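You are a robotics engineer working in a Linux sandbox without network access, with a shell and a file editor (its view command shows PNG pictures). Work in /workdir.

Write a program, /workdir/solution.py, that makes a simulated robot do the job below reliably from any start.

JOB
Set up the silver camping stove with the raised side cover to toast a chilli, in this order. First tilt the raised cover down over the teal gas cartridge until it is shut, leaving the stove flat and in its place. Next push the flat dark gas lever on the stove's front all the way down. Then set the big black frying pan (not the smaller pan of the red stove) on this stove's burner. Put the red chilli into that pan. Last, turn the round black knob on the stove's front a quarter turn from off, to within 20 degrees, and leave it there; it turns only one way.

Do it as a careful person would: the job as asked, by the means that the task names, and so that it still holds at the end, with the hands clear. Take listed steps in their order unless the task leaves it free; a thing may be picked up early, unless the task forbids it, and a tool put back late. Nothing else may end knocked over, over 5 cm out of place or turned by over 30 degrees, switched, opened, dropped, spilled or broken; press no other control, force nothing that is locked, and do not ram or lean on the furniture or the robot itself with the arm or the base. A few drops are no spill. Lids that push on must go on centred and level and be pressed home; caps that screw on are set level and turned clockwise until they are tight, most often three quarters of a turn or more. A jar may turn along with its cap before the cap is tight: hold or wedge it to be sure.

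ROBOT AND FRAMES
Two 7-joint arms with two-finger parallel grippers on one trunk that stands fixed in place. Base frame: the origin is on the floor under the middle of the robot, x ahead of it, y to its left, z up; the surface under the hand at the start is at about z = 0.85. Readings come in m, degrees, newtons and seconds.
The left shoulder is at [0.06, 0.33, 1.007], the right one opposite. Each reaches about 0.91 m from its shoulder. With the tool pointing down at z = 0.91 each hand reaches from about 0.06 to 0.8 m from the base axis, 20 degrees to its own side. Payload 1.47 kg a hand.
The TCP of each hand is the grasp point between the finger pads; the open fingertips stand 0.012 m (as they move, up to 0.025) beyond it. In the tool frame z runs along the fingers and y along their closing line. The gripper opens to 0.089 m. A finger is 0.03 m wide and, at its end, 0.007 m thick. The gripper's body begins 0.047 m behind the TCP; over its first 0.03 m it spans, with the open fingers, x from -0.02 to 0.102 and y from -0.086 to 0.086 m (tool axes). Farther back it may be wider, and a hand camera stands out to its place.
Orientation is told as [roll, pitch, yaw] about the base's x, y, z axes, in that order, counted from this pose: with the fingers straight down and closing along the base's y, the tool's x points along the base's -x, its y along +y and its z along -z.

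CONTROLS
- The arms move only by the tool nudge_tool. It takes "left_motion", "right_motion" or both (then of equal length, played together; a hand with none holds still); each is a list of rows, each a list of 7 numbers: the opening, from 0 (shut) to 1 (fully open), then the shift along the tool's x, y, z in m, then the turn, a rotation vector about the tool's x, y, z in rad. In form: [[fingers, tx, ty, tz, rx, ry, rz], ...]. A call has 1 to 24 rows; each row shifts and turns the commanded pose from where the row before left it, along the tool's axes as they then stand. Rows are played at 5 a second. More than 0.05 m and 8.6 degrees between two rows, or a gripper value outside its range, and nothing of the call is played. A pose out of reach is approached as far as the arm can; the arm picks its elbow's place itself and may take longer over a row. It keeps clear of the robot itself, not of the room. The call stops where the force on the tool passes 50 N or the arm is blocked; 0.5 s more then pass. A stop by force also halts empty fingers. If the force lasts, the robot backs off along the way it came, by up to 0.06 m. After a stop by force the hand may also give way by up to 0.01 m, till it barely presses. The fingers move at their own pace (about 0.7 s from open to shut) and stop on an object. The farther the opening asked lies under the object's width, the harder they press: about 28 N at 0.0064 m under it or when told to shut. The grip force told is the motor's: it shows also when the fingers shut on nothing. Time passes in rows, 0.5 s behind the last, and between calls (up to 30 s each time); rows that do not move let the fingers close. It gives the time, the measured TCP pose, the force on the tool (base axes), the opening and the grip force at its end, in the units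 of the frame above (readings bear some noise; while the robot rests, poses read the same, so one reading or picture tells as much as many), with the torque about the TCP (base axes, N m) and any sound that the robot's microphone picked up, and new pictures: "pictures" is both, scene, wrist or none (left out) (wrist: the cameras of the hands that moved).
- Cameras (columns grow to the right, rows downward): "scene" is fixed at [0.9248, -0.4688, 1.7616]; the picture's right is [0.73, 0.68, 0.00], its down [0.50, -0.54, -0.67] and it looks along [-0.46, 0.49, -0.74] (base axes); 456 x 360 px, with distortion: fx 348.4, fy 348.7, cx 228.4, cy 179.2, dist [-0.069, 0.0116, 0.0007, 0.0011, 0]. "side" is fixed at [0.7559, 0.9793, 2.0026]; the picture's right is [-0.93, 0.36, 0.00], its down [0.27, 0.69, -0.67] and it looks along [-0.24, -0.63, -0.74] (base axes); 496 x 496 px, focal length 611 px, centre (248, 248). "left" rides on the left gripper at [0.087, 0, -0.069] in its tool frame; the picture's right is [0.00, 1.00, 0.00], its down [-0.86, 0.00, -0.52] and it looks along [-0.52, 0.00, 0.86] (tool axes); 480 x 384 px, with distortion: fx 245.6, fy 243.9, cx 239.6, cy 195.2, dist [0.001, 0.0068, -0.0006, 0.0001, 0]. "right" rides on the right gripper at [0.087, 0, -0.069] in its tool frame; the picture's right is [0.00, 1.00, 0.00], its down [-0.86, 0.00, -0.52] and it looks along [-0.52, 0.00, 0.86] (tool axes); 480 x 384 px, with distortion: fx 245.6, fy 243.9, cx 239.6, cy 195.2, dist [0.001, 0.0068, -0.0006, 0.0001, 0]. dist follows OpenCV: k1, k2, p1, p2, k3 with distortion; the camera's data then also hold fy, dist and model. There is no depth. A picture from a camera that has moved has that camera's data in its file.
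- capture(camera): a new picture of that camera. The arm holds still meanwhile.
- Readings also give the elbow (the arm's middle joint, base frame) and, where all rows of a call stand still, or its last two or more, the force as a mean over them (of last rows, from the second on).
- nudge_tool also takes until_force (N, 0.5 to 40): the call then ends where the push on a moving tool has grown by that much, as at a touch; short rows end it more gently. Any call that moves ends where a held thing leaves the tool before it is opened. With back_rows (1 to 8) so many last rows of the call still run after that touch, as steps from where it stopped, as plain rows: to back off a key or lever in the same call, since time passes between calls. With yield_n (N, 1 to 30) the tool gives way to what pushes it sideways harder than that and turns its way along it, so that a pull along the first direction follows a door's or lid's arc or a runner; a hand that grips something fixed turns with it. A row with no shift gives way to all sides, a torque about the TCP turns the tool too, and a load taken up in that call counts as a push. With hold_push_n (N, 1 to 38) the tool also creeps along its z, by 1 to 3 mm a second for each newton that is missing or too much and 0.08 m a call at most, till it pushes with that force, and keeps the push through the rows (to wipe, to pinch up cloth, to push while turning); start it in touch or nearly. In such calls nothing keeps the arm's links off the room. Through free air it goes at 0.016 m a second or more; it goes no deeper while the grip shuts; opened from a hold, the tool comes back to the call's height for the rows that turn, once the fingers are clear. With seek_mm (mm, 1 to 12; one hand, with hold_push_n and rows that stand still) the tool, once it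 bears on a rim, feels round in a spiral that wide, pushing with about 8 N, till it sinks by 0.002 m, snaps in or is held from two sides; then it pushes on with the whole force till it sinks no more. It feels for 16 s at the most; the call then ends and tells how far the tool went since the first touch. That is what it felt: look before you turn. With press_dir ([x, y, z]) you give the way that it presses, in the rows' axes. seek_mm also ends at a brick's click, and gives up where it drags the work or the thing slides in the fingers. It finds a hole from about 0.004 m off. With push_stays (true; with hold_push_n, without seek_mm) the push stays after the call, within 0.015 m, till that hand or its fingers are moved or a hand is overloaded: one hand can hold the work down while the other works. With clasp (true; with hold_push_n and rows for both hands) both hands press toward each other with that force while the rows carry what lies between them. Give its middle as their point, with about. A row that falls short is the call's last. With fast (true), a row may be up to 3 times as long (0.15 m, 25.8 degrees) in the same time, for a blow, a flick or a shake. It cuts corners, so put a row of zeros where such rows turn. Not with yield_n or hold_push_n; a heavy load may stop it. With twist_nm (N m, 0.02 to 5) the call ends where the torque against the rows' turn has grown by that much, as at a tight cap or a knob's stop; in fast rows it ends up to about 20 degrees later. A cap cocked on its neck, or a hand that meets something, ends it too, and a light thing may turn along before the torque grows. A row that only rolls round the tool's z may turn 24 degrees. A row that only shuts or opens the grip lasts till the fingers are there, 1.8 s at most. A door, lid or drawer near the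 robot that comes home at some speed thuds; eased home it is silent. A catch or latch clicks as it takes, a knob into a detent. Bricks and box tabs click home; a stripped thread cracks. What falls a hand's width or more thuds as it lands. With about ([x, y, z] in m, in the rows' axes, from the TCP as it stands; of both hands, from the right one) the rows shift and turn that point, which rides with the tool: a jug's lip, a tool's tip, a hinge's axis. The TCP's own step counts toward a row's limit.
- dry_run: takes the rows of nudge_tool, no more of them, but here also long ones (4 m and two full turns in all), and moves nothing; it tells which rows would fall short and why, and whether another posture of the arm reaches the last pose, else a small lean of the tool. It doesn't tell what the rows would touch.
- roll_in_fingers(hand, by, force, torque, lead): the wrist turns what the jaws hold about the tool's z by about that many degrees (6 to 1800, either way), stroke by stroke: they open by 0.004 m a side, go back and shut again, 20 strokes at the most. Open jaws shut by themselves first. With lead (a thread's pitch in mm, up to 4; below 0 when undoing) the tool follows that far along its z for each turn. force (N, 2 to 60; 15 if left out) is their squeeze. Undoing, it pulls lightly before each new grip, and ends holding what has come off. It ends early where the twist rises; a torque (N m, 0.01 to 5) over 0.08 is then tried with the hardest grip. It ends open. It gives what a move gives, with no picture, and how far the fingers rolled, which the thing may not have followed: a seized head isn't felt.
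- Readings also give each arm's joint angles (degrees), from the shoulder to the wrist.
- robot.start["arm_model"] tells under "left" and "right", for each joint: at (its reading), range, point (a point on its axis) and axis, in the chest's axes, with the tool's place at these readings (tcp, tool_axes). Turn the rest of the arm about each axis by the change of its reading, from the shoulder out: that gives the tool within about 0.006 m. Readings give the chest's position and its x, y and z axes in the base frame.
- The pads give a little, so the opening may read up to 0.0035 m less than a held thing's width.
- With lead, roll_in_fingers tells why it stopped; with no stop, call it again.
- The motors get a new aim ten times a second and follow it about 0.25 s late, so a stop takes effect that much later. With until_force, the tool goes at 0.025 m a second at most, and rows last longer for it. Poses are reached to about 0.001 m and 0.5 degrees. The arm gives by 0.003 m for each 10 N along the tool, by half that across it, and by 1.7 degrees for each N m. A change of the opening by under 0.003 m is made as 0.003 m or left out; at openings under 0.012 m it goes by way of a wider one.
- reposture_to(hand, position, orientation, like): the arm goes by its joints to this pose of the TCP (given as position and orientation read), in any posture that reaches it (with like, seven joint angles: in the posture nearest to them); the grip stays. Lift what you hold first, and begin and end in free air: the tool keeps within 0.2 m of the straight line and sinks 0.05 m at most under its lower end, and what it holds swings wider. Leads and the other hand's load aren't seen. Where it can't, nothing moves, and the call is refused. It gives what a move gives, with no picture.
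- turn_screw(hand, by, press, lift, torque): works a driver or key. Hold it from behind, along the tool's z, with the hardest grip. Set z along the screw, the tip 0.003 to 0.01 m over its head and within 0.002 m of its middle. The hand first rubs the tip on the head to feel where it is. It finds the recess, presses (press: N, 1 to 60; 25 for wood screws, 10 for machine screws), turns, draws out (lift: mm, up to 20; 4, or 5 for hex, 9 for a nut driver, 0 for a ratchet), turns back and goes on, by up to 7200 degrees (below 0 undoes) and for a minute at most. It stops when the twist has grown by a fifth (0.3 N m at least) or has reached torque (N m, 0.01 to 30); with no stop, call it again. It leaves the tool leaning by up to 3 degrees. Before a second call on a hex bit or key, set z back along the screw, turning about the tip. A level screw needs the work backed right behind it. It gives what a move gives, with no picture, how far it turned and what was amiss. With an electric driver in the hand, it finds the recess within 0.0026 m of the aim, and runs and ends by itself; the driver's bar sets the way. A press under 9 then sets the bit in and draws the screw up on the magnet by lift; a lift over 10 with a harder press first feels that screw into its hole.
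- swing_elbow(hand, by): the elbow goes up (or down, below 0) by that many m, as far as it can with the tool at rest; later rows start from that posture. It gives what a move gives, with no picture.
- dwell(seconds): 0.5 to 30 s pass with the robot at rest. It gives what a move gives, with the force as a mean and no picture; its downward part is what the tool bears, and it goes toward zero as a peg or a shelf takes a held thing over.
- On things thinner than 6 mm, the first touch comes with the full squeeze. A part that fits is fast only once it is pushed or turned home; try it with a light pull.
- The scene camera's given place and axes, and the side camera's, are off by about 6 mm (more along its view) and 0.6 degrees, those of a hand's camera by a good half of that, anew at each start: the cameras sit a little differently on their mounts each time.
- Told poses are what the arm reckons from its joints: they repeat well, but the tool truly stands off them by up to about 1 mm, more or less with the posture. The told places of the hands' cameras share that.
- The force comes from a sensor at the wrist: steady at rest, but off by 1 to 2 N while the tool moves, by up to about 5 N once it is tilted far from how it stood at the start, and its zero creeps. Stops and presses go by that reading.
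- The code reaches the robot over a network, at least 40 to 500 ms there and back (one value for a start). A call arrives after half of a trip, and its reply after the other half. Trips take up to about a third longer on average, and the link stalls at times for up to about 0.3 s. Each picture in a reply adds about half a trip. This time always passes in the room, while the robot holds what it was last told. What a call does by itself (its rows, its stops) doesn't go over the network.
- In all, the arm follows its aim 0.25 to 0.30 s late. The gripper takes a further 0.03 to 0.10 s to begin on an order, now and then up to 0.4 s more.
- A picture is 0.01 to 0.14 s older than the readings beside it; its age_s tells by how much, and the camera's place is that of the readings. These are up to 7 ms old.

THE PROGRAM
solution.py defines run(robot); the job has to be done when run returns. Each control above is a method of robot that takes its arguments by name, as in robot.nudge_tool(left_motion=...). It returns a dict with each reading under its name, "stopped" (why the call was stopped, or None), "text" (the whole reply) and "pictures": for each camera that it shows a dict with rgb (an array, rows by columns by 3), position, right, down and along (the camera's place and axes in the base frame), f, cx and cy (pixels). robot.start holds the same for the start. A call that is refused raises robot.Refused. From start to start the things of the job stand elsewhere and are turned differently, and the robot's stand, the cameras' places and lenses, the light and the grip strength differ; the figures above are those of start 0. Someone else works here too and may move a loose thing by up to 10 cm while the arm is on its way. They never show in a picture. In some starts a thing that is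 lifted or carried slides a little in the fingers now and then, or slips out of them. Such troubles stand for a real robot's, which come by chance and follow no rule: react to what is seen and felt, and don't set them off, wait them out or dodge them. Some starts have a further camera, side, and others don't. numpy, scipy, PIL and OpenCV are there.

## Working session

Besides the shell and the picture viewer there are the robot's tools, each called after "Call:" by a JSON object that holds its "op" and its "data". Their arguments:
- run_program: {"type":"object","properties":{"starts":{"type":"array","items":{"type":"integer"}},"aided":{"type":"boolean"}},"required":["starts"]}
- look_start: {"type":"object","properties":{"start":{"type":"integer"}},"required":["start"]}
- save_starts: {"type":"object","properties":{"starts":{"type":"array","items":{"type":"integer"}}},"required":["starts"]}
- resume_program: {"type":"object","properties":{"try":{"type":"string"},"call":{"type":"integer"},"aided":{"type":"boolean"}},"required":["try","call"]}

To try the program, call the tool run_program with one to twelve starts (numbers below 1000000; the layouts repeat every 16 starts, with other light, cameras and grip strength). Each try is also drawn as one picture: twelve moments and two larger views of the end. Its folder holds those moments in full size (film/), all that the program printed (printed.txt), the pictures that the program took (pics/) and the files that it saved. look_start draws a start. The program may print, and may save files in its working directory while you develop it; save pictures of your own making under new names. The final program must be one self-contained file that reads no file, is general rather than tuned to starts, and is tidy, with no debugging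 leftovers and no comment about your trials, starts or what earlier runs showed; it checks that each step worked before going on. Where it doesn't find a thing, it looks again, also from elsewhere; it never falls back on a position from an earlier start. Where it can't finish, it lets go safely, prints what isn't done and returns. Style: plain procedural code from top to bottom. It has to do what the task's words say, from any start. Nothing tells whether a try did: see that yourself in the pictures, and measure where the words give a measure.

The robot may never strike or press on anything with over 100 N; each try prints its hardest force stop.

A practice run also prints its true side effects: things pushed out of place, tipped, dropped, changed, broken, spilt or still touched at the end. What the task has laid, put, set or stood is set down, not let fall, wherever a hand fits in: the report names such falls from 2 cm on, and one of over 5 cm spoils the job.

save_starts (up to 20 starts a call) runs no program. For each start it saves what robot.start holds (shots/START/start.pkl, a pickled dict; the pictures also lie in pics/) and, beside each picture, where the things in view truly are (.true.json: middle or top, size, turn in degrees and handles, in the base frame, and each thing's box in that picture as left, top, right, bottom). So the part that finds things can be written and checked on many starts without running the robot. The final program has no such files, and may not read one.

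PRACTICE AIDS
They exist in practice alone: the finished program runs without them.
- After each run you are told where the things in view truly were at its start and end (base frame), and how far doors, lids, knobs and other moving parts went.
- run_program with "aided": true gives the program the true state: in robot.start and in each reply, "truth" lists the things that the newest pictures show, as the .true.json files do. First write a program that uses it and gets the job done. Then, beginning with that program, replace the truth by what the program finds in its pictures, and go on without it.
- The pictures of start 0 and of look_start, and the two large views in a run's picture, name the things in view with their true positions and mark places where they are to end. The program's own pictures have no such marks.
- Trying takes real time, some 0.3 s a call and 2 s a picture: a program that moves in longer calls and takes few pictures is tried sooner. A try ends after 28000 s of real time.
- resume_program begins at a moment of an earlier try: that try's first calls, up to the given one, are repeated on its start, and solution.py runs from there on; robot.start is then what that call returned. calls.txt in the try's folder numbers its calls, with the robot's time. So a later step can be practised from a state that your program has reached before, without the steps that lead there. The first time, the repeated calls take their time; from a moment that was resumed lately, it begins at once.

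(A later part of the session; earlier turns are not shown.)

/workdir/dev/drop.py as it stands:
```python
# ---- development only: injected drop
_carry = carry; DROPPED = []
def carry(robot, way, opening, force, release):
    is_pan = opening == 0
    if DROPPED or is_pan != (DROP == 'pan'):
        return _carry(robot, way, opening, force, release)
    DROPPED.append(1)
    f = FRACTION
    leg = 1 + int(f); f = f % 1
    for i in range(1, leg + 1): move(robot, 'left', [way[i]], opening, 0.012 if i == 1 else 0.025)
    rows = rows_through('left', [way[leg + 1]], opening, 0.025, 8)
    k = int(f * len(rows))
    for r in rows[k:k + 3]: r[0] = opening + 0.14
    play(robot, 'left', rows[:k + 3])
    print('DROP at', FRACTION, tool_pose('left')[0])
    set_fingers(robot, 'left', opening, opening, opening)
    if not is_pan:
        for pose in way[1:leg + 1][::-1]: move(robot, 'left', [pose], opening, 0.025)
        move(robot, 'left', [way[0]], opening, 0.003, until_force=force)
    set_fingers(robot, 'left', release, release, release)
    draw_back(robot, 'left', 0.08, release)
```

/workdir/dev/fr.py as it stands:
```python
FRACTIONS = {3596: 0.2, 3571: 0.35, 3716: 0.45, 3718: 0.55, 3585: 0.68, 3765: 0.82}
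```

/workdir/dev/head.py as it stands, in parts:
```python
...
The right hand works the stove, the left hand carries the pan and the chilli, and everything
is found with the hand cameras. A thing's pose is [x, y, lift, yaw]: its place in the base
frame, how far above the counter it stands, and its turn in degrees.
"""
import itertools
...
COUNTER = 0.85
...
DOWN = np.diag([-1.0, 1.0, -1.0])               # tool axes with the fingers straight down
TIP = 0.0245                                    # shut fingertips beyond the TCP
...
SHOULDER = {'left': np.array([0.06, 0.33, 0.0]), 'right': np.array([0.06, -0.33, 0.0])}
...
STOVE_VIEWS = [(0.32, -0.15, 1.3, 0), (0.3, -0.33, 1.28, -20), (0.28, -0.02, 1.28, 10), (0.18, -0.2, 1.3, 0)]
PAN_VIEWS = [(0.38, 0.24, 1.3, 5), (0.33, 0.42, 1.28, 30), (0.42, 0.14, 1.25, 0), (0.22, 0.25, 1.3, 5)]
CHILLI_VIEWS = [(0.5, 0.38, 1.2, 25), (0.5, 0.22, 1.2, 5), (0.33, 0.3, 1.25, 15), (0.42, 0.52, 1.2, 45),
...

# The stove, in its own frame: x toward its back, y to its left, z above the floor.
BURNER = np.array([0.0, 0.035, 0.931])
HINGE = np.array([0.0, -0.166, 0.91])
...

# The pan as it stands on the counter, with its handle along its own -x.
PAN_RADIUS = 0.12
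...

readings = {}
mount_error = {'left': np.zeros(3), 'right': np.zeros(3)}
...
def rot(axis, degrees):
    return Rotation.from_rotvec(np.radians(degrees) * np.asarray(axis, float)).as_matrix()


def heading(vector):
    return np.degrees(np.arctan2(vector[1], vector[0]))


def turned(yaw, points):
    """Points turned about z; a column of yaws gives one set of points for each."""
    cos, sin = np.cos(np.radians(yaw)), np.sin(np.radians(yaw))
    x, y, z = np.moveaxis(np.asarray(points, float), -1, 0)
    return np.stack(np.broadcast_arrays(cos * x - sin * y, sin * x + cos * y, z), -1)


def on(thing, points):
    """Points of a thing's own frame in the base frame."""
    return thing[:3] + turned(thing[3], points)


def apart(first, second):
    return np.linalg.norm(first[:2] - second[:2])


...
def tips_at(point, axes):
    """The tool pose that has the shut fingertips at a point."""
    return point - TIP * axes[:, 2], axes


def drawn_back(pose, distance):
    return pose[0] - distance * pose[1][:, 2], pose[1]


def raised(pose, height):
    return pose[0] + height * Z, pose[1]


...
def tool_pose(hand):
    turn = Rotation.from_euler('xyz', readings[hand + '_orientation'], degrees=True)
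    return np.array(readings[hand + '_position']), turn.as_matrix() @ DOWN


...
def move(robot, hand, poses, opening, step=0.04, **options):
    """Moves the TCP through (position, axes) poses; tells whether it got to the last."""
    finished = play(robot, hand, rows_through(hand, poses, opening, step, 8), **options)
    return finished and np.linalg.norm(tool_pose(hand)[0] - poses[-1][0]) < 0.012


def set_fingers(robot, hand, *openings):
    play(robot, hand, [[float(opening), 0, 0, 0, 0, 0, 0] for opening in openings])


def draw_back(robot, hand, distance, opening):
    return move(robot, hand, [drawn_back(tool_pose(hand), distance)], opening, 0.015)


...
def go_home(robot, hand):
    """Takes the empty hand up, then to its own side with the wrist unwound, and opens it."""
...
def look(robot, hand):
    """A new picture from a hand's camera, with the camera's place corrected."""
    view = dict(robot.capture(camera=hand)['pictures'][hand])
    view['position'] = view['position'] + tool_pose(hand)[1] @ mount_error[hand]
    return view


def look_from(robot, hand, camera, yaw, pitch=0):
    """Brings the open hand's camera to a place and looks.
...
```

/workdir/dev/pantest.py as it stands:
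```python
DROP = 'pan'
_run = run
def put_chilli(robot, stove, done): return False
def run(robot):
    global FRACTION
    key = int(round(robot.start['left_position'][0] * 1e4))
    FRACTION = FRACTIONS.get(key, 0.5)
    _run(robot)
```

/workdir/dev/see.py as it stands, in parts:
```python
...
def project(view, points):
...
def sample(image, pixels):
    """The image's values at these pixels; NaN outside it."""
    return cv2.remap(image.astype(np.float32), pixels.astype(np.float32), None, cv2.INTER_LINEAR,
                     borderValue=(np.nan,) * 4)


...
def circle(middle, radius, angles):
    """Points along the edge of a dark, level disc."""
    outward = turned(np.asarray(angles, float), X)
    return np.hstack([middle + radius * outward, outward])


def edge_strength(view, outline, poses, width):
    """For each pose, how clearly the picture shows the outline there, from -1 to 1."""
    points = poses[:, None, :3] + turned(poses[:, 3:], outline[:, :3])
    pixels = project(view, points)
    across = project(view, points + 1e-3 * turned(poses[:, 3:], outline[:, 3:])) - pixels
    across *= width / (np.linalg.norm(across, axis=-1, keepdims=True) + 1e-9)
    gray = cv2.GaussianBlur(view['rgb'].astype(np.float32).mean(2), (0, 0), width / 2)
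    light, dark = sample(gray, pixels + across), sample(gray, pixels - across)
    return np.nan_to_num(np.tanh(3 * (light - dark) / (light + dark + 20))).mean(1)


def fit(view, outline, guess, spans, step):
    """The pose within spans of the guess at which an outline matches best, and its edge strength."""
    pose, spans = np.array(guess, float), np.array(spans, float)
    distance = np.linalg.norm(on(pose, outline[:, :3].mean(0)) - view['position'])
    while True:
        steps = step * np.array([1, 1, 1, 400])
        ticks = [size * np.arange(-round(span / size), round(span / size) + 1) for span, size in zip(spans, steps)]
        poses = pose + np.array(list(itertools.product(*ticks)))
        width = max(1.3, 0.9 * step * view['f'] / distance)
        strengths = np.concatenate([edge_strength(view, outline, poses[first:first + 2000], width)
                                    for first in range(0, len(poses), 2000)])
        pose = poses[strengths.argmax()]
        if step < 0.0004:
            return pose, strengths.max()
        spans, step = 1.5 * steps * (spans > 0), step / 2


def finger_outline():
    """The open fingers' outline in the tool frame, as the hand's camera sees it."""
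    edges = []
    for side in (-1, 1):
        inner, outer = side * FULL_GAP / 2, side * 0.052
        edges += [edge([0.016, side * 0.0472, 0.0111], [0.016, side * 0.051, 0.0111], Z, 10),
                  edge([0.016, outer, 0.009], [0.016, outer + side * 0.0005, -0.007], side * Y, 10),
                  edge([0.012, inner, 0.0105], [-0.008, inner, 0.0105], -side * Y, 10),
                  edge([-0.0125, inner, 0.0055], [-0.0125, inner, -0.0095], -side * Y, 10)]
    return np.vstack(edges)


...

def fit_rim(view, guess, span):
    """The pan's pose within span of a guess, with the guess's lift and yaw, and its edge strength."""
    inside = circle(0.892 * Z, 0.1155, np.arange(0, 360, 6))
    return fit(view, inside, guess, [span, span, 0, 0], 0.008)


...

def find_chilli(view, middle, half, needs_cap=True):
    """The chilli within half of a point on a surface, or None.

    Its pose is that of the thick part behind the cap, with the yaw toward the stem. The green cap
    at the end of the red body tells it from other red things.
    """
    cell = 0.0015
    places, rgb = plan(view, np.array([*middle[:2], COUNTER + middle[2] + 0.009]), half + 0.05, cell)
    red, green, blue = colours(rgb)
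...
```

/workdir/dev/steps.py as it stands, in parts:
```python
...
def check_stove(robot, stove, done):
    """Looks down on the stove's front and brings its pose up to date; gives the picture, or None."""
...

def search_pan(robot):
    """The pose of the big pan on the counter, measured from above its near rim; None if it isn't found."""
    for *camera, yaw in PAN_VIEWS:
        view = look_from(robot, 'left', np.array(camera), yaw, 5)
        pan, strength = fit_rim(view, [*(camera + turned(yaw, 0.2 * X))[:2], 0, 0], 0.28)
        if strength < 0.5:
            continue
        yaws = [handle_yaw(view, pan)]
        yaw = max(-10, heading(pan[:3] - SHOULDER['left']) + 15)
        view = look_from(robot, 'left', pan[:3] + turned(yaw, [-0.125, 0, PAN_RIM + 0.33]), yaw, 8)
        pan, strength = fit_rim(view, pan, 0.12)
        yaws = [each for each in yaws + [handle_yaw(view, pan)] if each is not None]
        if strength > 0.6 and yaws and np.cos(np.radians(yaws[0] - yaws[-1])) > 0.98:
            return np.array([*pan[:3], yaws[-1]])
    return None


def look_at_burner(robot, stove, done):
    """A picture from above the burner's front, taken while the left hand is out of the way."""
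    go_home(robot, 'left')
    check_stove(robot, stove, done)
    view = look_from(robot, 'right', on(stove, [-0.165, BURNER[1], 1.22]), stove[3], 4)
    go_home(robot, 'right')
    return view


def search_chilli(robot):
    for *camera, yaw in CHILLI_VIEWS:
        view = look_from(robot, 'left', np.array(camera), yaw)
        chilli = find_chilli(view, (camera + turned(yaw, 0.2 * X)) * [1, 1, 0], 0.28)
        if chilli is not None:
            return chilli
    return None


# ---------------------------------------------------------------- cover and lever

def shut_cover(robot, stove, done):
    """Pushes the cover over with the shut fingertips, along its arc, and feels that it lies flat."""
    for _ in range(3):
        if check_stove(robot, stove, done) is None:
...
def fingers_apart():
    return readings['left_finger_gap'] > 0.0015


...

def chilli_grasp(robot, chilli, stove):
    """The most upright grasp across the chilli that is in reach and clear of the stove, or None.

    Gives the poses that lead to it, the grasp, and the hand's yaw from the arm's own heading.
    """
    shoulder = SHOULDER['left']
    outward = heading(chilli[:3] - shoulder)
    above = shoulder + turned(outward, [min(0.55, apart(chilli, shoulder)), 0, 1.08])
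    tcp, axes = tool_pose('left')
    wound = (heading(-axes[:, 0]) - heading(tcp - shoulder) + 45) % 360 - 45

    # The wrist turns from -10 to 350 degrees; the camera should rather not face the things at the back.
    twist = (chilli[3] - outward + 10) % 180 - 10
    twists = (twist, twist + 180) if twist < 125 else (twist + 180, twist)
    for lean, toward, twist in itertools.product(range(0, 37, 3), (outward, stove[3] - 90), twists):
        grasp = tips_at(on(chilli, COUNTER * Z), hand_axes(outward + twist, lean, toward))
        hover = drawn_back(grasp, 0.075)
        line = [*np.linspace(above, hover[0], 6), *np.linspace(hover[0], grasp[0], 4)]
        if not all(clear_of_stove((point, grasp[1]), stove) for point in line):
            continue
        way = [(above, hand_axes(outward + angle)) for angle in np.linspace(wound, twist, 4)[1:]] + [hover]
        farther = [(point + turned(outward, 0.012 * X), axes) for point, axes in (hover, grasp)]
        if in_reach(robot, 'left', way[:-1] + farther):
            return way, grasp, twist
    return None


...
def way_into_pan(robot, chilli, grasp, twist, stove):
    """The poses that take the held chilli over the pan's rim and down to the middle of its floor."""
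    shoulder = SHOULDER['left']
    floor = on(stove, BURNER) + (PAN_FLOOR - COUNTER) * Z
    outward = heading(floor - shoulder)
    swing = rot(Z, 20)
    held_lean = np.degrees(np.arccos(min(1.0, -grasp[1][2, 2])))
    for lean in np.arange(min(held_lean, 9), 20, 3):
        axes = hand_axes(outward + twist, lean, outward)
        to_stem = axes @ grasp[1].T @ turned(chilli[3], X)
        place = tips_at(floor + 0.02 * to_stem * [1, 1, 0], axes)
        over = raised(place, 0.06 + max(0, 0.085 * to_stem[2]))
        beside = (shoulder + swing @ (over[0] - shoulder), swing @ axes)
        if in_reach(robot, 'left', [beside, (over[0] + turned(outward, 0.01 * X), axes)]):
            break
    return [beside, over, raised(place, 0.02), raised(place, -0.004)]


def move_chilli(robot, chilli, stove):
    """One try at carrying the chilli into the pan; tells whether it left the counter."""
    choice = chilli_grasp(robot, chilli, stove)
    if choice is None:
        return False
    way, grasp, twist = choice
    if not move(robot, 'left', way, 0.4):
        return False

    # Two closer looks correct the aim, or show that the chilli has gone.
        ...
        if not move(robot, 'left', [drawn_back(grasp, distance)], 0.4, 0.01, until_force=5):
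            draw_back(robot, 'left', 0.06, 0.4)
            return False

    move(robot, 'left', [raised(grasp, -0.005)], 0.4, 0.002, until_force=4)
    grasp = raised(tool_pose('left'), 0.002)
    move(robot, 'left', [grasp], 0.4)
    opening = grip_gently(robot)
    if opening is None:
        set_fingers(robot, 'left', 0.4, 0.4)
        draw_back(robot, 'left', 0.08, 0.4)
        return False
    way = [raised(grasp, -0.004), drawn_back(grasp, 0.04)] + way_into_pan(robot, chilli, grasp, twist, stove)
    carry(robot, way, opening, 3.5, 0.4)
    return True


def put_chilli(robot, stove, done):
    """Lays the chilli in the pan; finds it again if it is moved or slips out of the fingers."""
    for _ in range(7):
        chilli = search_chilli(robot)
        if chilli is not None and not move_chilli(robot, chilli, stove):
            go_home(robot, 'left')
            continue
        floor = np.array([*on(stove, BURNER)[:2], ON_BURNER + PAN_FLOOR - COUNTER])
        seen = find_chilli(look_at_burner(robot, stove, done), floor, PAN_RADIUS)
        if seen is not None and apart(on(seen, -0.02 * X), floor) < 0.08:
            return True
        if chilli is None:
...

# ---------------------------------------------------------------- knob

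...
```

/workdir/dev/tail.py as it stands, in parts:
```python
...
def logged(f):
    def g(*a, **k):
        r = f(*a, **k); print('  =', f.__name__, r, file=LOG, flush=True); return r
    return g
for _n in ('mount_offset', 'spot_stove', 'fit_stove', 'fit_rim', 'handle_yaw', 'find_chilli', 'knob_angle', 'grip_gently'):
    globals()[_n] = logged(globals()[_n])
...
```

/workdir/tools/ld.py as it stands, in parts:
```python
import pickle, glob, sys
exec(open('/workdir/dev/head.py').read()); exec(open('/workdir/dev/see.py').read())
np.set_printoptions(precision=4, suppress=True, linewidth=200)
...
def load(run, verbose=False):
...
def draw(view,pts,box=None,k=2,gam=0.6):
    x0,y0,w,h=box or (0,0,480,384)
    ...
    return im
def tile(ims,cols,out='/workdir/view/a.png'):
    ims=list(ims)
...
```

View /workdir/view/a.png

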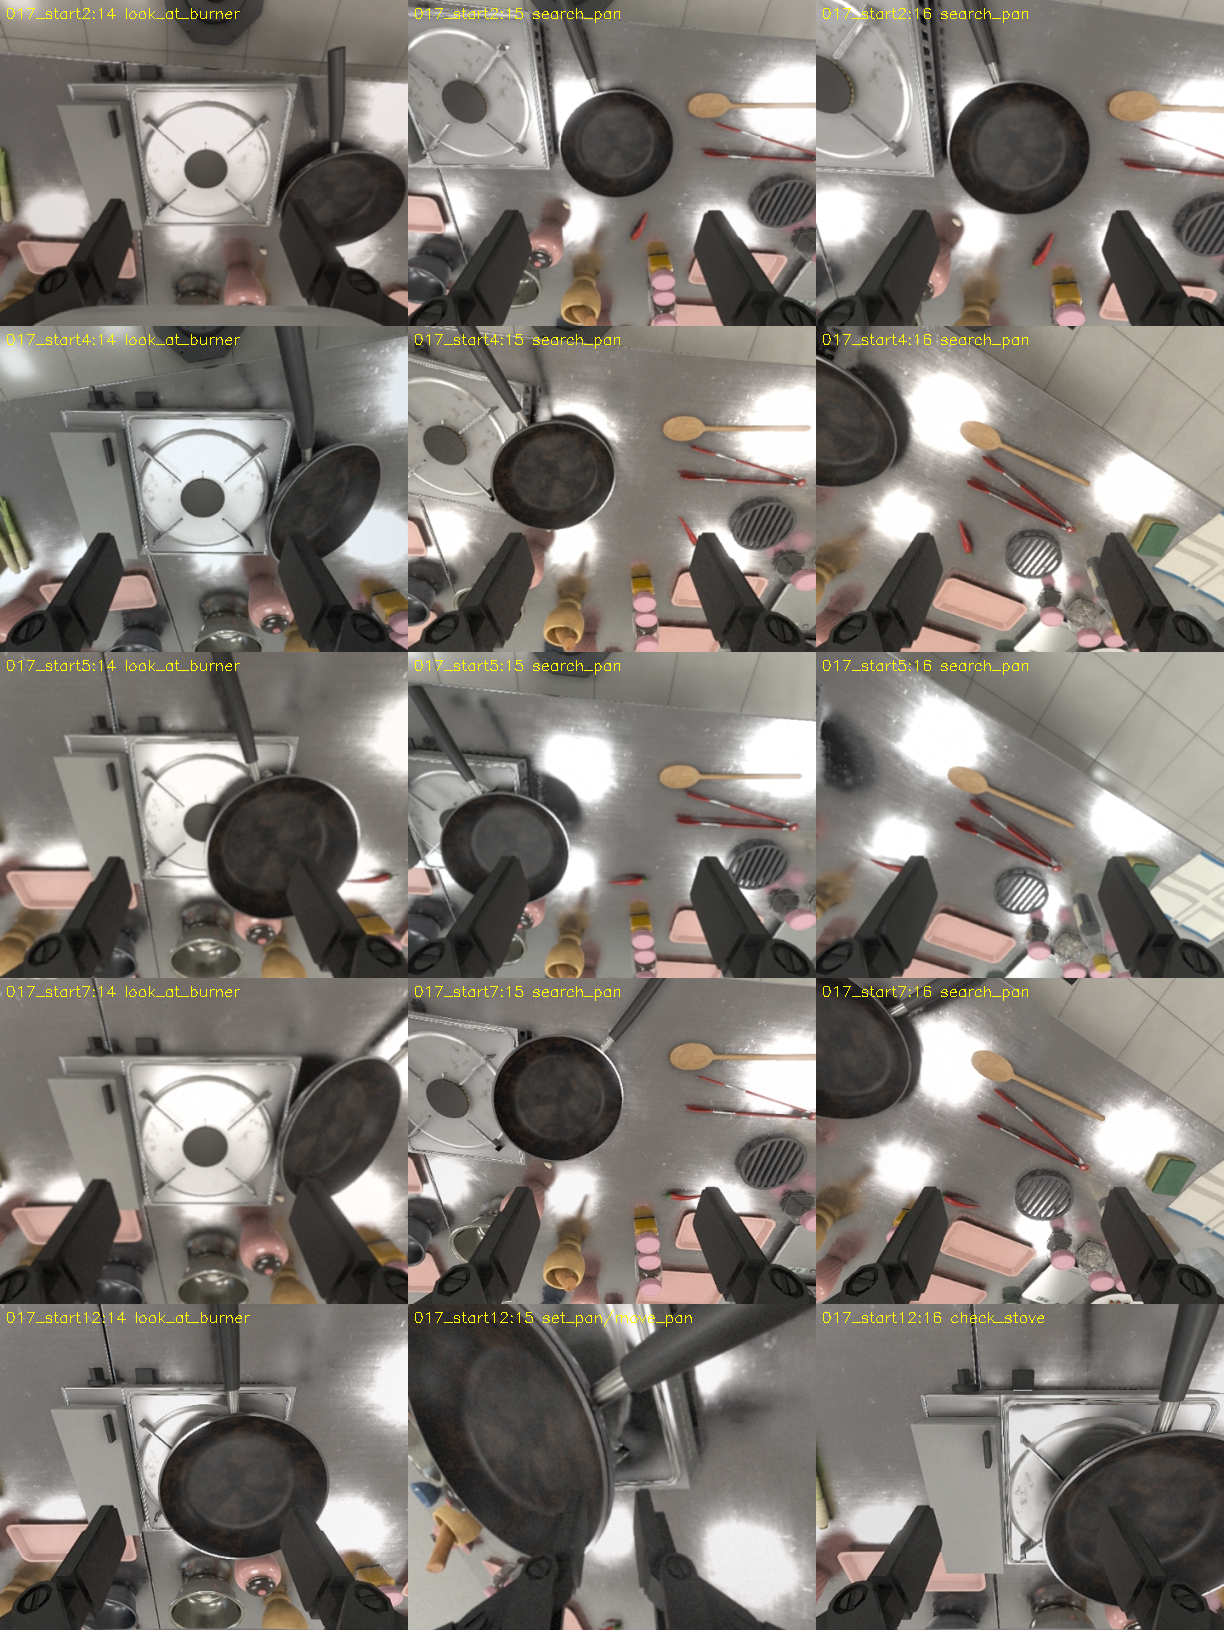

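```bash
cd /workdir && cp dev/see.py dev/see1.py && cp dev/steps.py dev/steps1.py && cp dev/head.py dev/head1.py && cat dev/head.py dev/see.py dev/steps.py > dev/solution_v1.py
python3 - <<'E'
s=open('/workdir/dev/see.py').read()
a=s.index("def edge_strength"); b=s.index("def fit(view")
s=s[:a]+'''def edge_strength(view, points, bright, step):
    """For each row of edge points, how clearly the picture shows it to within step, from -1 to 1."""
    width = max(1.3, 0.9 * step * view['f'] / np.linalg.norm(points.mean((0, 1)) - view['position']))
    pixels = project(view, points)
    across = project(view, points + 1e-3 * bright) - pixels
    across *= width / (np.linalg.norm(across, axis=-1, keepdims=True) + 1e-9)
    gray = cv2.GaussianBlur(view['rgb'].astype(np.float32).mean(2), (0, 0), width / 2)
    light, dark = sample(gray, pixels + across), sample(gray, pixels - across)
    return np.nan_to_num(np.tanh(3 * (light - dark) / (light + dark + 20))).mean(1)


'''+s[b:]
open('/tmp/see_try.py','w').write(s)
E
cat > /tmp/p.py <<'E'
exec(open('/workdir/tools/ld.py').read())
import time
RIM = circle(0*Z, 0.1155, np.arange(0, 360, 6))
def contrast(view, points, bright, width):
    pixels = project(view, points)
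    across = project(view, points + 1e-3 * bright) - pixels
    across *= width / (np.linalg.norm(across, axis=-1, keepdims=True) + 1e-9)
    gray = cv2.GaussianBlur(view['rgb'].astype(np.float32).mean(2), (0, 0), width / 2)
    light, dark = sample(gray, pixels + across), sample(gray, pixels - across)
    return np.nan_to_num(np.tanh(3 * (light - dark) / (light + dark + 20))).mean(1)
def fit_tilt(views, middle, seed=0):
    random = np.random.default_rng(seed)
    mean, spread = np.array([*middle, 0, 0, 0]), np.diag([0.02, 0.02, 0.03, 0.25, 0.25, 0]) ** 2
    for width in np.geomspace(9, 1.3, 20):
        tries = random.multivariate_normal(mean, spread, 1500)
        tilts = Rotation.from_rotvec(tries[:, 3:]).as_matrix().transpose(0, 2, 1)
        strengths = np.mean([contrast(view, tries[:, None, :3] + RIM[:, :3] @ tilts, RIM[:, 3:] @ tilts, width) for view in views], 0)
        best = tries[strengths.argsort()[-60:]]
        mean, spread = best.mean(0), 2 * np.cov(best.T)
    return mean, strengths.max()
if __name__=='__main__':
  ims=[]
  for s,ids in ((2,(14,15)),(4,(14,16)),(5,(14,13)),(7,(14,17)),(12,(13,15))):
    S=load('runs/017_start%d'%s); V=[S[i]['view'] for i in ids]
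    t=time.time()
    c=V[0]['position']
    m,st=fit(V[0],RIM,[c[0]+0.2,c[1],0.892+0.04,0],[0.28,0.28,0.04,0],0.012)
    print(s,'rough',m,st,time.time()-t)
    for seed in (0,1):
        r,st=fit_tilt(V,m[:3],seed); print('   ',r[:3],np.degrees(r[3:]),np.degrees(np.linalg.norm(r[3:])),st,time.time()-t)
    R=Rotation.from_rotvec(r[3:]).as_matrix()
    for v in V: ims.append(draw(v,r[:3]+RIM[:,:3]@R.T,k=1,gam=0.75)[:300,:400])
  tile(ims,4)
E
python3 /tmp/p.py
```

```text
2 rough [0.5419 0.2646 0.8919 0.    ] 0.89875996 0.4172525405883789
    [0.5423 0.2672 0.8902] [-2.372  -0.7003  0.    ] 2.473181375665678 0.8331139 1.7024900913238525
    [0.5424 0.2669 0.8902] [-1.8666 -0.9363  0.    ] 2.08826600674358 0.8426098 2.9971752166748047
4 rough [0.5724 0.1202 0.8971 0.    ] 0.48681003 0.37628769874572754
    [0.5552 0.1498 0.9178] [-20.108    4.3568   0.    ] 20.57460510276086 0.85573626 1.670053482055664
    [0.5549 0.1497 0.9185] [-20.0937   4.6286   0.    ] 20.619919838387844 0.8568903 2.980558395385742
5 rough [0.6211 0.0648 0.9819 0.    ] 0.3926457 0.4214756488800049
    [0.6401 0.0584 0.9675] [ -5.4285 -10.6962   0.    ] 11.994850964876438 0.6831973 1.7286784648895264
    [0.6401 0.0586 0.9672] [ -5.489  -10.7514   0.    ] 12.07153813194619 0.6846147 2.9429330825805664
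7 rough [0.5009 0.1363 0.914  0.    ] 0.51918054 0.3977475166320801
    [0.4942 0.1556 0.9178] [-19.864   -0.7061   0.    ] 19.876515235123563 0.85767126 1.6562352180480957
    [0.4941 0.1558 0.9182] [-19.9975  -0.6222   0.    ] 20.007170921259718 0.8740455 2.809617280960083
12 rough [ 0.5686 -0.0562  0.98    0.    ] 0.6819516 0.37904953956604004
    [ 0.5695 -0.056   0.9763] [ 2.338  -1.7032  0.    ] 2.8926068948153216 0.64377576 1.5422253608703613
    [ 0.5695 -0.056   0.9764] [ 2.3658 -1.7749  0.    ] 2.9575958734307837 0.64838105 2.757960557937622
```

View /workdir/view/a.png

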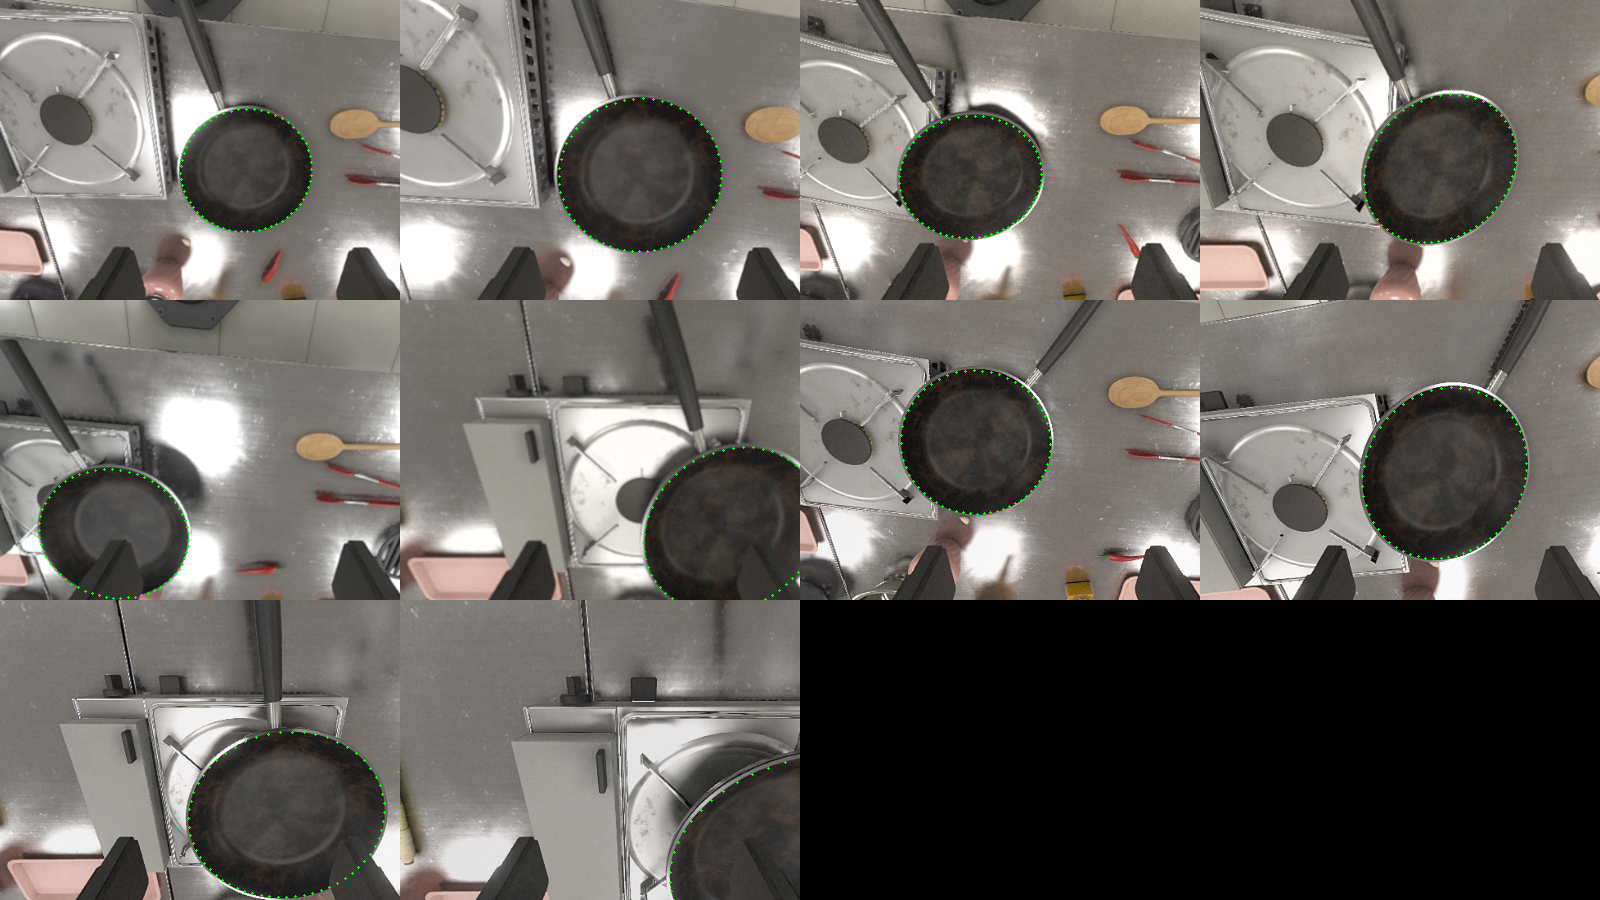

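```bash
cd /workdir && cat > /tmp/p2.py <<'E'
exec(open('/tmp/p.py').read().split("if __name__")[0])
import re
D=[]
for run in sorted(glob.glob('runs/01[4567]_*')):
    S=load(run); L=open(run+'/log.txt').read().split('\n'); pan=None
    for i,l in enumerate(L):
        m=re.match(r'  shot (\d+) (\S+)',l)
        if not m: continue
        nxt=[x for x in L[i:i+4] if '= fit_rim' in x]
        if m.group(2) in('search_pan',) and nxt: pan=np.array(re.search(r'\[(.*?)\]',nxt[0]).group(1).split(','),float); pan=(pan[:3]+0.892*Z,np.eye(3))
        if m.group(2).endswith('move_pan'):
            if run.endswith('017_start12') and int(m.group(1))>12: pan=(np.array([0.5695,-0.056,0.9763]),Rotation.from_rotvec(np.radians([2.34,-1.7,0])).as_matrix())
            s=S[int(m.group(1))-1]; D.append((s['view'],pan,s['id'],'near' if np.linalg.norm(s['pose'][0][2]-pan[0][2])>0.02 else 'at'))
def score(view,mid,R,w,span):
    t=np.arange(-span,span+1e-6,0.002); off=np.array(list(itertools.product(t,t,[0])))
    return contrast(view,(mid+off)[:,None]+RIM[:,:3]@R.T,RIM[:,3:]@R.T,w).max()
rng=np.random.default_rng(0)
for kind in('near','at'):
  for w,span in ((1.5,0.006),(3,0.006),(6,0.006),(10,0.006),(16,0.004)):
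    T=[];F={0.03:[],0.06:[],0.09:[]}
    for v,(m,R),id,k in D:
        if k!=kind: continue
        T.append(score(v,m,R,w,span))
        for d in F:
            for a in rng.uniform(0,360,3): F[d].append(score(v,m+turned(a,d*X),R,w,span))
    print(kind,w,span,'true',np.sort(T)[:6].round(2),np.median(T).round(2),'false',{d:np.percentile(x,[50,90,100]).round(2) for d,x in F.items()})
E
python3 /tmp/p2.py
```

```text
near 1.5 0.006 true [0.29 0.36 0.37 0.37 0.38 0.39] 0.49 false {0.03: array([0.07, 0.09, 0.11]), 0.06: array([0.05, 0.07, 0.09]), 0.09: array([0.03, 0.07, 0.12])}
near 3 0.006 true [0.41 0.48 0.48 0.48 0.48 0.49] 0.55 false {0.03: array([0.11, 0.16, 0.22]), 0.06: array([0.07, 0.1 , 0.12]), 0.09: array([0.04, 0.07, 0.14])}
near 6 0.006 true [0.45 0.47 0.49 0.49 0.5  0.5 ] 0.55 false {0.03: array([0.22, 0.29, 0.37]), 0.06: array([0.1 , 0.16, 0.21]), 0.09: array([0.05, 0.13, 0.21])}
near 10 0.006 true [0.44 0.46 0.46 0.47 0.47 0.48] 0.51 false {0.03: array([0.3 , 0.39, 0.45]), 0.06: array([0.14, 0.21, 0.28]), 0.09: array([0.07, 0.14, 0.24])}
near 16 0.004 true [0.4  0.4  0.42 0.42 0.42 0.43] 0.45 false {0.03: array([0.31, 0.4 , 0.47]), 0.06: array([0.17, 0.26, 0.4 ]), 0.09: array([0.08, 0.18, 0.3 ])}
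at 1.5 0.006 true [0.21 0.23 0.24 0.27 0.28 0.29] 0.31 false {0.03: array([0.06, 0.11, 0.13]), 0.06: array([0.03, 0.06, 0.07]), 0.09: array([0.02, 0.05, 0.08])}
at 3 0.006 true [0.3  0.32 0.33 0.34 0.34 0.34] 0.37 false {0.03: array([0.11, 0.15, 0.18]), 0.06: array([0.05, 0.08, 0.11]), 0.09: array([0.03, 0.07, 0.1 ])}
at 6 0.006 true [0.32 0.34 0.34 0.35 0.35 0.35] 0.37 false {0.03: array([0.16, 0.22, 0.24]), 0.06: array([0.06, 0.11, 0.15]), 0.09: array([0.03, 0.07, 0.11])}
at 10 0.006 true [0.33 0.34 0.34 0.34 0.35 0.35] 0.37 false {0.03: array([0.22, 0.27, 0.29]), 0.06: array([0.1 , 0.15, 0.18]), 0.09: array([0.05, 0.09, 0.13])}
at 16 0.004 true [0.32 0.33 0.33 0.33 0.33 0.33] 0.35 false {0.03: array([0.19, 0.27, 0.31]), 0.06: array([0.13, 0.21, 0.25]), 0.09: array([0.06, 0.11, 0.14])}
```

```bash
cd /workdir && python3 - <<'E'
def swap(s, start, end, new):
    a=s.index(start); b=s.index(end, a); return s[:a]+new+s[b:]
s=open('dev/head.py').read()
s=s.replace('''is found with the hand cameras. A thing's pose is [x, y, lift, yaw]: its place in the base
frame, how far above the counter it stands, and its turn in degrees.
''','''is found with the hand cameras. The pose of the stove or the chilli is [x, y, lift, yaw]: its
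place in the base frame, how far above the counter it lies, and its turn in degrees. The pose
of a tool or of the pan is a pair (position, axes).
''')
s=swap(s,"PAN_VIEWS =","\n# The stove, in",'''PAN_VIEWS = [(0.38, 0.24, 1.3, 5), (0.34, 0.0, 1.3, 0), (0.33, 0.42, 1.28, 30), (0.22, 0.25, 1.3, 5)]
CHILLI_VIEWS = [(0.5, 0.38, 1.2, 25), (0.5, 0.22, 1.2, 5), (0.4, 0.0, 1.24, -5), (0.33, 0.3, 1.25, 15),
                (0.42, 0.52, 1.2, 45), (0.58, 0.33, 1.12, 15)]
''')
s=swap(s,"# The pan as it stands","readings = {}",'''# The pan. Its position is the middle of its rim, and its handle runs along its own -x.
PAN_RADIUS = 0.12
PAN_HEIGHT = 0.042
PAN_FLOOR = BURNER + 0.004 * Z                  # once on the burner, in the stove's frame
CARRY_HEIGHT = 1.017

''')
open('dev/head.py','w').write(s)

s=open('dev/see.py').read()
s=swap(s,"def edge_strength","def finger_outline",'''def edge_strength(view, points, bright, width):
    """For each row of edge points, how clearly the picture shows that edge, from -1 to 1."""
    pixels = project(view, points)
    across = project(view, points + 1e-3 * bright) - pixels
    across *= width / (np.linalg.norm(across, axis=-1, keepdims=True) + 1e-9)
    gray = cv2.GaussianBlur(view['rgb'].astype(np.float32).mean(2), (0, 0), width / 2)
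    light, dark = sample(gray, pixels + across), sample(gray, pixels - across)
    return np.nan_to_num(np.tanh(3 * (light - dark) / (light + dark + 20))).mean(1)


def fit(view, outline, guess, spans, step):
    """The [x, y, z, yaw] within spans of the guess at which an outline matches best, and its edge strength."""
    pose, spans = np.array(guess, float), np.array(spans, float)
    points, bright = outline[:, :3], outline[:, 3:]
    distance = np.linalg.norm(on(pose, points.mean(0)) - view['position'])
    while True:
        steps = step * np.array([1, 1, 1, 400])
        ticks = [size * np.arange(-round(span / size), round(span / size) + 1) for span, size in zip(spans, steps)]
        poses = pose + np.array(list(itertools.product(*ticks)))
        width = max(1.3, 0.9 * step * view['f'] / distance)
        strengths = np.concatenate([
            edge_strength(view, part[:, None, :3] + turned(part[:, 3:], points), turned(part[:, 3:], bright), width)
            for part in np.array_split(poses, len(poses) // 2000 + 1)])
        pose = poses[strengths.argmax()]
        if step < 0.0004:
            return pose, strengths.max()
        spans, step = 1.5 * steps * (spans > 0), step / 2


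''')
s=swap(s,"def fit_rim","def find_chilli",'''def rim_outline():
    return circle(np.zeros(3), 0.1155, np.arange(0, 360, 6))


def rim_strength(view, middles, axes, width):
    points, bright = np.hsplit(rim_outline(), 2)
    turn = np.swapaxes(axes, -1, -2)
    return edge_strength(view, middles[:, None] + points @ turn, bright @ turn, width)


def fit_level_rim(view, guess, spans):
    """The middle of the pan's rim within spans of a guess, and its edge strength."""
    pose, strength = fit(view, rim_outline(), [*guess, 0], [*spans, 0], 0.01)
    return pose[:3], strength


def fit_tilted_rim(views, guess):
    """The rim's pose at any height and tilt, from several pictures, and its edge strength."""
    random = np.random.default_rng(0)
    mean, spread = np.array([*guess, 0, 0, 0]), np.diag([0.02, 0.02, 0.03, 0.25, 0.25, 0]) ** 2
    for width in np.geomspace(9, 1.3, 20):
        tries = random.multivariate_normal(mean, spread, 1500)
        tilts = Rotation.from_rotvec(tries[:, 3:]).as_matrix()
        strengths = np.mean([rim_strength(view, tries[:, :3], tilts, width) for view in views], 0)
        best = tries[strengths.argsort()[-60:]]
        mean, spread = best.mean(0), 2 * np.cov(best.T)
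    return (mean[:3], Rotation.from_rotvec(mean[3:]).as_matrix()), strengths.max()


def shows_pan_at(view, pan):
    ticks = np.linspace(-0.006, 0.006, 7)
    middles = pan[0] + np.array(list(itertools.product(ticks, ticks, [0])))
    return rim_strength(view, middles, pan[1], 3).max() > 0.2


def handle_yaw(views, rim):
    """The pan's turn within its rim, from the dark bar of its handle; None if that isn't seen."""
    yaws = np.arange(-180.0, 180.0)
    bar = np.linspace([-0.155, 0, -0.006], [-0.235, 0, 0.002], 12)
    strengths = np.zeros(len(yaws))
    for view in views:
        value = cv2.GaussianBlur(view['rgb'].max(2), (0, 0), 0.8)
        lines = [sample(value, project(view, rim[0] + turned(yaws[:, None], bar + offset * Y) @ rim[1].T))
                 for offset in (-0.017, 0.017, -0.0065, 0.0065)]
        beside, dark = np.min(lines[:2], 0), np.max(lines[2:], 0)
        strengths += np.nan_to_num((beside - dark) / (beside + dark + 20)).mean(1)
    return yaws[strengths.argmax()] if strengths.max() > 0.05 else None


''')
open('dev/see.py','w').write(s)

s=open('dev/steps.py').read()
s=swap(s,"def search_pan","# ---------------------------------------------------------------- cover and lever",'''def search_pan(robot):
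    """The pose of the big pan, flat on the counter or however else it lies; None if it isn't found."""
    for *camera, yaw in PAN_VIEWS:
        views = [look_from(robot, 'left', np.array(camera), yaw, 5)]
        x, y, _ = camera + turned(yaw, 0.2 * X)
        rough, strength = fit_level_rim(views[0], [x, y, COUNTER + PAN_HEIGHT + 0.04], [0.28, 0.28, 0.04])
        if strength < 0.3:
            continue
        yaw = max(-10, heading(rough - SHOULDER['left']) + 15)
        views.append(look_from(robot, 'left', rough + turned(yaw, [-0.125, 0, 0.33]), yaw, 8))
        middle, strength = fit_level_rim(views[1], [*rough[:2], COUNTER + PAN_HEIGHT], [0.12, 0.12, 0])
        rim = (middle, np.eye(3))
        if strength < 0.75:
            rim, strength = fit_tilted_rim(views, rough)
        yaw = handle_yaw(views, rim)
        if strength > 0.55 and yaw is not None:
            return rim[0], rim[1] @ rot(Z, yaw)
    return None


def search_chilli(robot, stove):
    """The chilli's pose on the counter or in the pan; None if it isn't found."""
    floor = on(stove, PAN_FLOOR) - COUNTER * Z
    for *camera, yaw in CHILLI_VIEWS:
        view = look_from(robot, 'left', np.array(camera), yaw)
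        chilli = find_chilli(view, floor, 0.09)
        if chilli is None:
            chilli = find_chilli(view, (camera + turned(yaw, 0.2 * X)) * [1, 1, 0], 0.28)
        if chilli is not None:
            return chilli
    return None


def look_at_burner(robot, stove):
    """A picture from above the burner's front, taken while the left hand is out of the way."""
    go_home(robot, 'left')
    check_stove(robot, stove, ['cover', 'lever', 'pan'])
    view = look_from(robot, 'right', on(stove, [-0.165, BURNER[1], 1.22]), stove[3], 4)
    go_home(robot, 'right')
    return view


def pan_on_burner(robot, stove):
    view = look_at_burner(robot, stove)
    goal = on(stove, BURNER + PAN_HEIGHT * Z)
    middle, strength = fit_level_rim(view, goal, [0.05, 0.05, 0])
    return strength > 0.6 and apart(middle, goal) < 0.015


def chilli_in_pan(robot, stove):
    view = look_at_burner(robot, stove)
    floor = on(stove, PAN_FLOOR) - COUNTER * Z
    chilli = find_chilli(view, floor, PAN_RADIUS)
    return chilli is not None and apart(on(chilli, -0.02 * X), floor) < 0.08


''')
s=swap(s,"def carry(robot","def chilli_grasp",'''def let_go(robot, opening):
    set_fingers(robot, 'left', opening, opening, opening)
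    draw_back(robot, 'left', 0.08, opening)


def carry(robot, way, opening, force, release):
    """Carries the gripped thing along a way whose two ends lie just under where it rests.

    It is set down by touch and let go: at the far end, or where it came from if it slips or the
    way can't be followed. Tells whether it reached the far end in the fingers.
    """
    arrived = True
    for index in range(1, len(way) - 1):
        arrived = move(robot, 'left', [way[index]], opening, 0.012 if index == 1 else 0.025)
        if not arrived:
            set_fingers(robot, 'left', opening, opening, opening, opening)
            way = way[:index][::-1]
            for pose in way[:-1] if fingers_apart() else []:
                move(robot, 'left', [pose], opening, 0.025)
            break
    if fingers_apart():
        move(robot, 'left', [way[-1]], opening, 0.003, until_force=force)
    arrived = arrived and fingers_apart() and readings['left_grip_force'] > 1.5
    let_go(robot, release)
    return arrived


def rim_grasp(pan):
    """The tool pose that pinches the pan's sloping wall just left of the handle, where it hangs level.

    On the low side of a tilted pan the hand stands steeper and higher, to stay off the counter.
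    """
    middle, pan_axes = pan
    choices = [pan_axes @ rot(Z, 60) @ rot(X, -lean) @ DOWN for lean in range(30, 10, -2)]
    tcp, _ = tips_at(middle + pan_axes @ turned(150, [0.1035, 0, -0.026]), choices[0])
    axes = next((each for each in choices if abs(each[2, 1]) < 0.62), choices[-1])
    lowest = tcp[2] + TIP * axes[2, 2] - 0.015 * abs(axes[2, 0]) - 0.021 * abs(axes[2, 1])
    return raised((tcp, axes), max(0, COUNTER + 0.003 - lowest))


def move_pan(robot, pan, stove):
    """One try at carrying the pan to the burner; tells whether it was set down there."""
    grasp = rim_grasp(pan)
    if not move(robot, 'left', [raised(drawn_back(grasp, 0.09), 0.08), drawn_back(grasp, 0.09)], 0.3):
        return False
    for distance in (0.045, 0):
        goal = drawn_back(grasp, distance)
        move(robot, 'left', [goal], 0.3, 0.01, until_force=8)
        if np.linalg.norm(tool_pose('left')[0] - goal[0]) > 0.008 or not shows_pan_at(look(robot, 'left'), pan):
            draw_back(robot, 'left', 0.09 - distance, 0.3)
            return False
    set_fingers(robot, 'left', 0, 0, 0)
    if not fingers_apart():
        let_go(robot, 0.3)
        return False

    # Once it hangs, the pan's middle swings a few millimetres round the fingers.
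    middle = on(stove, BURNER + PAN_HEIGHT * Z - turned(60, 0.006 * X))
    place = rim_grasp((middle, rot(Z, stove[3])))
    way = [raised(grasp, -0.008), raised(grasp, CARRY_HEIGHT - pan[0][2]),
           raised(place, CARRY_HEIGHT - middle[2]), raised(place, -0.008)]
    return carry(robot, way, 0, 9, 0.25)


def set_pan(robot, stove, _):
    """Sets the pan on the burner; finds it again if it is moved, slips or ends off the middle."""
    for _ in range(5):
        pan = search_pan(robot)
        if pan is None:
            break
        if move_pan(robot, pan, stove) and pan_on_burner(robot, stove):
            return True
        go_home(robot, 'left')
    return pan_on_burner(robot, stove)


def clear_of_stove(pose, stove):
    """Whether the half-open gripper at this pose stays off the stove and the wall and handle of the pan on it."""
    corners = np.array([[0.016, 0.028, TIP], [-0.016, 0.028, TIP], [0.02, 0.075, -0.047], [-0.02, 0.075, -0.047],
                        [0.02, 0.055, -0.02], [-0.02, 0.055, -0.02], [0.102, 0.05, -0.047], [0.102, 0, -0.047],
                        [-0.045, 0.04, -0.08], [-0.045, 0, -0.08]])
    points = pose[0] + np.vstack([corners, corners * [1, -1, 1]]) @ pose[1].T
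    x, y, z = turned(-stove[3], points - stove[:3]).T
    radius = np.hypot(x, y - BURNER[1])
    body = (abs(x) < 0.142) & (abs(y) < 0.172) & (z < 0.917)
    wall = (radius < PAN_RADIUS + 0.008) & (z < BURNER[2] + np.interp(radius, [0.08, 0.11], [-0.01, 0.052]))
    handle = (x > -0.31) & (x < -0.11) & (abs(y - BURNER[1]) < 0.04) & (z < 1.01)
    return not (body | wall | handle).any()


''')
s=s.replace("    floor = on(stove, BURNER) + (PAN_FLOOR - COUNTER) * Z\n","    floor = on(stove, PAN_FLOOR)\n")
s=s.replace('''    return [beside, over, raised(place, 0.02), raised(place, -0.004)]
''','''    over_rim = [] if chilli[2] > 0 else [beside, over]
    return over_rim + [raised(place, 0.02), raised(place, -0.004)]
''')
s=s.replace('"""One try at carrying the chilli into the pan; tells whether it left the counter."""','"""One try at carrying the chilli into the pan; tells whether it was laid down there."""')
s=swap(s,"    if opening is None:\n        set_fingers","# ---------------------------------------------------------------- knob",'''    if opening is None:
        let_go(robot, 0.4)
        return False
    way = [raised(grasp, -0.004), drawn_back(grasp, 0.04)] + way_into_pan(robot, chilli, grasp, twist, stove)
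    return carry(robot, way, opening, 3.5, 0.4)


def put_chilli(robot, stove, _):
    """Lays the chilli in the pan; finds it again if it is moved or slips out of the fingers."""
    for _ in range(7):
        chilli = search_chilli(robot, stove)
        if chilli is None:
            break
        if move_chilli(robot, chilli, stove) and chilli_in_pan(robot, stove):
            return True
        go_home(robot, 'left')
    return chilli_in_pan(robot, stove)


''')
open('dev/steps.py','w').write(s)

s=open('dev/tail.py').read()
s=s.replace("'fit_rim', 'handle_yaw'","'fit_level_rim', 'fit_tilted_rim', 'shows_pan_at', 'handle_yaw'").replace("print('  =', f.__name__, r,","print('  =', f.__name__, ' '.join(str(r).split()),")
open('dev/tail.py','w').write(s)
s=open('dev/drop.py').read()
s=s.replace("    set_fingers(robot, 'left', release, release, release)\n    draw_back(robot, 'left', 0.08, release)\n","    let_go(robot, release)\n    return False\n")
open('dev/drop.py','w').write(s)
E
cat dev/head.py dev/see.py dev/steps.py dev/tail.py dev/drop.py dev/fr.py dev/pantest.py > solution.py && python3 -c "import solution" && rm -f log.txt; grep -n "PAN_RIM\|ON_BURNER\|fit_rim\|holding" solution.py; cat > /tmp/p3.py <<'E'
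exec(open('/workdir/tools/ld.py').read())
for run in sorted(glob.glob('runs/01[567]_*')):
    S=load(run); V=[s['view'] for s in S if s['tag']=='search_pan'][:2]; c=V[0]['position']
    r,st=fit_level_rim(V[0],[c[0]+0.2,c[1],0.932],[0.28,0.28,0.04]); m,s2=fit_level_rim(V[1],[*r[:2],0.892],[0.12,0.12,0])
    print(run[-8:],r,round(st,2),m,round(s2,2),handle_yaw(V,(m,np.eye(3))))
E
python3 /tmp/p3.py | awk 'NR%3==0'
```

```text
_start20 [0.5689 0.2516 0.8917] 0.9 [0.5686 0.2513 0.892 ] 0.91 -1.0
_start23 [0.5198 0.2492 0.8911] 0.88 [0.5195 0.2489 0.892 ] 0.9 0.0
_start19 [0.519  0.1998 0.8886] 0.91 [0.5181 0.2004 0.892 ] 0.89 0.0
_start27 [0.6684 0.2494 0.8892] 0.88 [0.6672 0.2494 0.892 ] 0.91 0.0
_start30 [0.6208 0.202  0.8908] 0.91 [0.6195 0.2017 0.892 ] 0.92 0.0
_start12 [0.5706 0.2017 0.8889] 0.89 [0.569  0.2023 0.892 ] 0.89 0.0
7_start5 [0.6176 0.2492 0.8886] 0.88 [0.6166 0.2492 0.892 ] 0.9 -1.0
```

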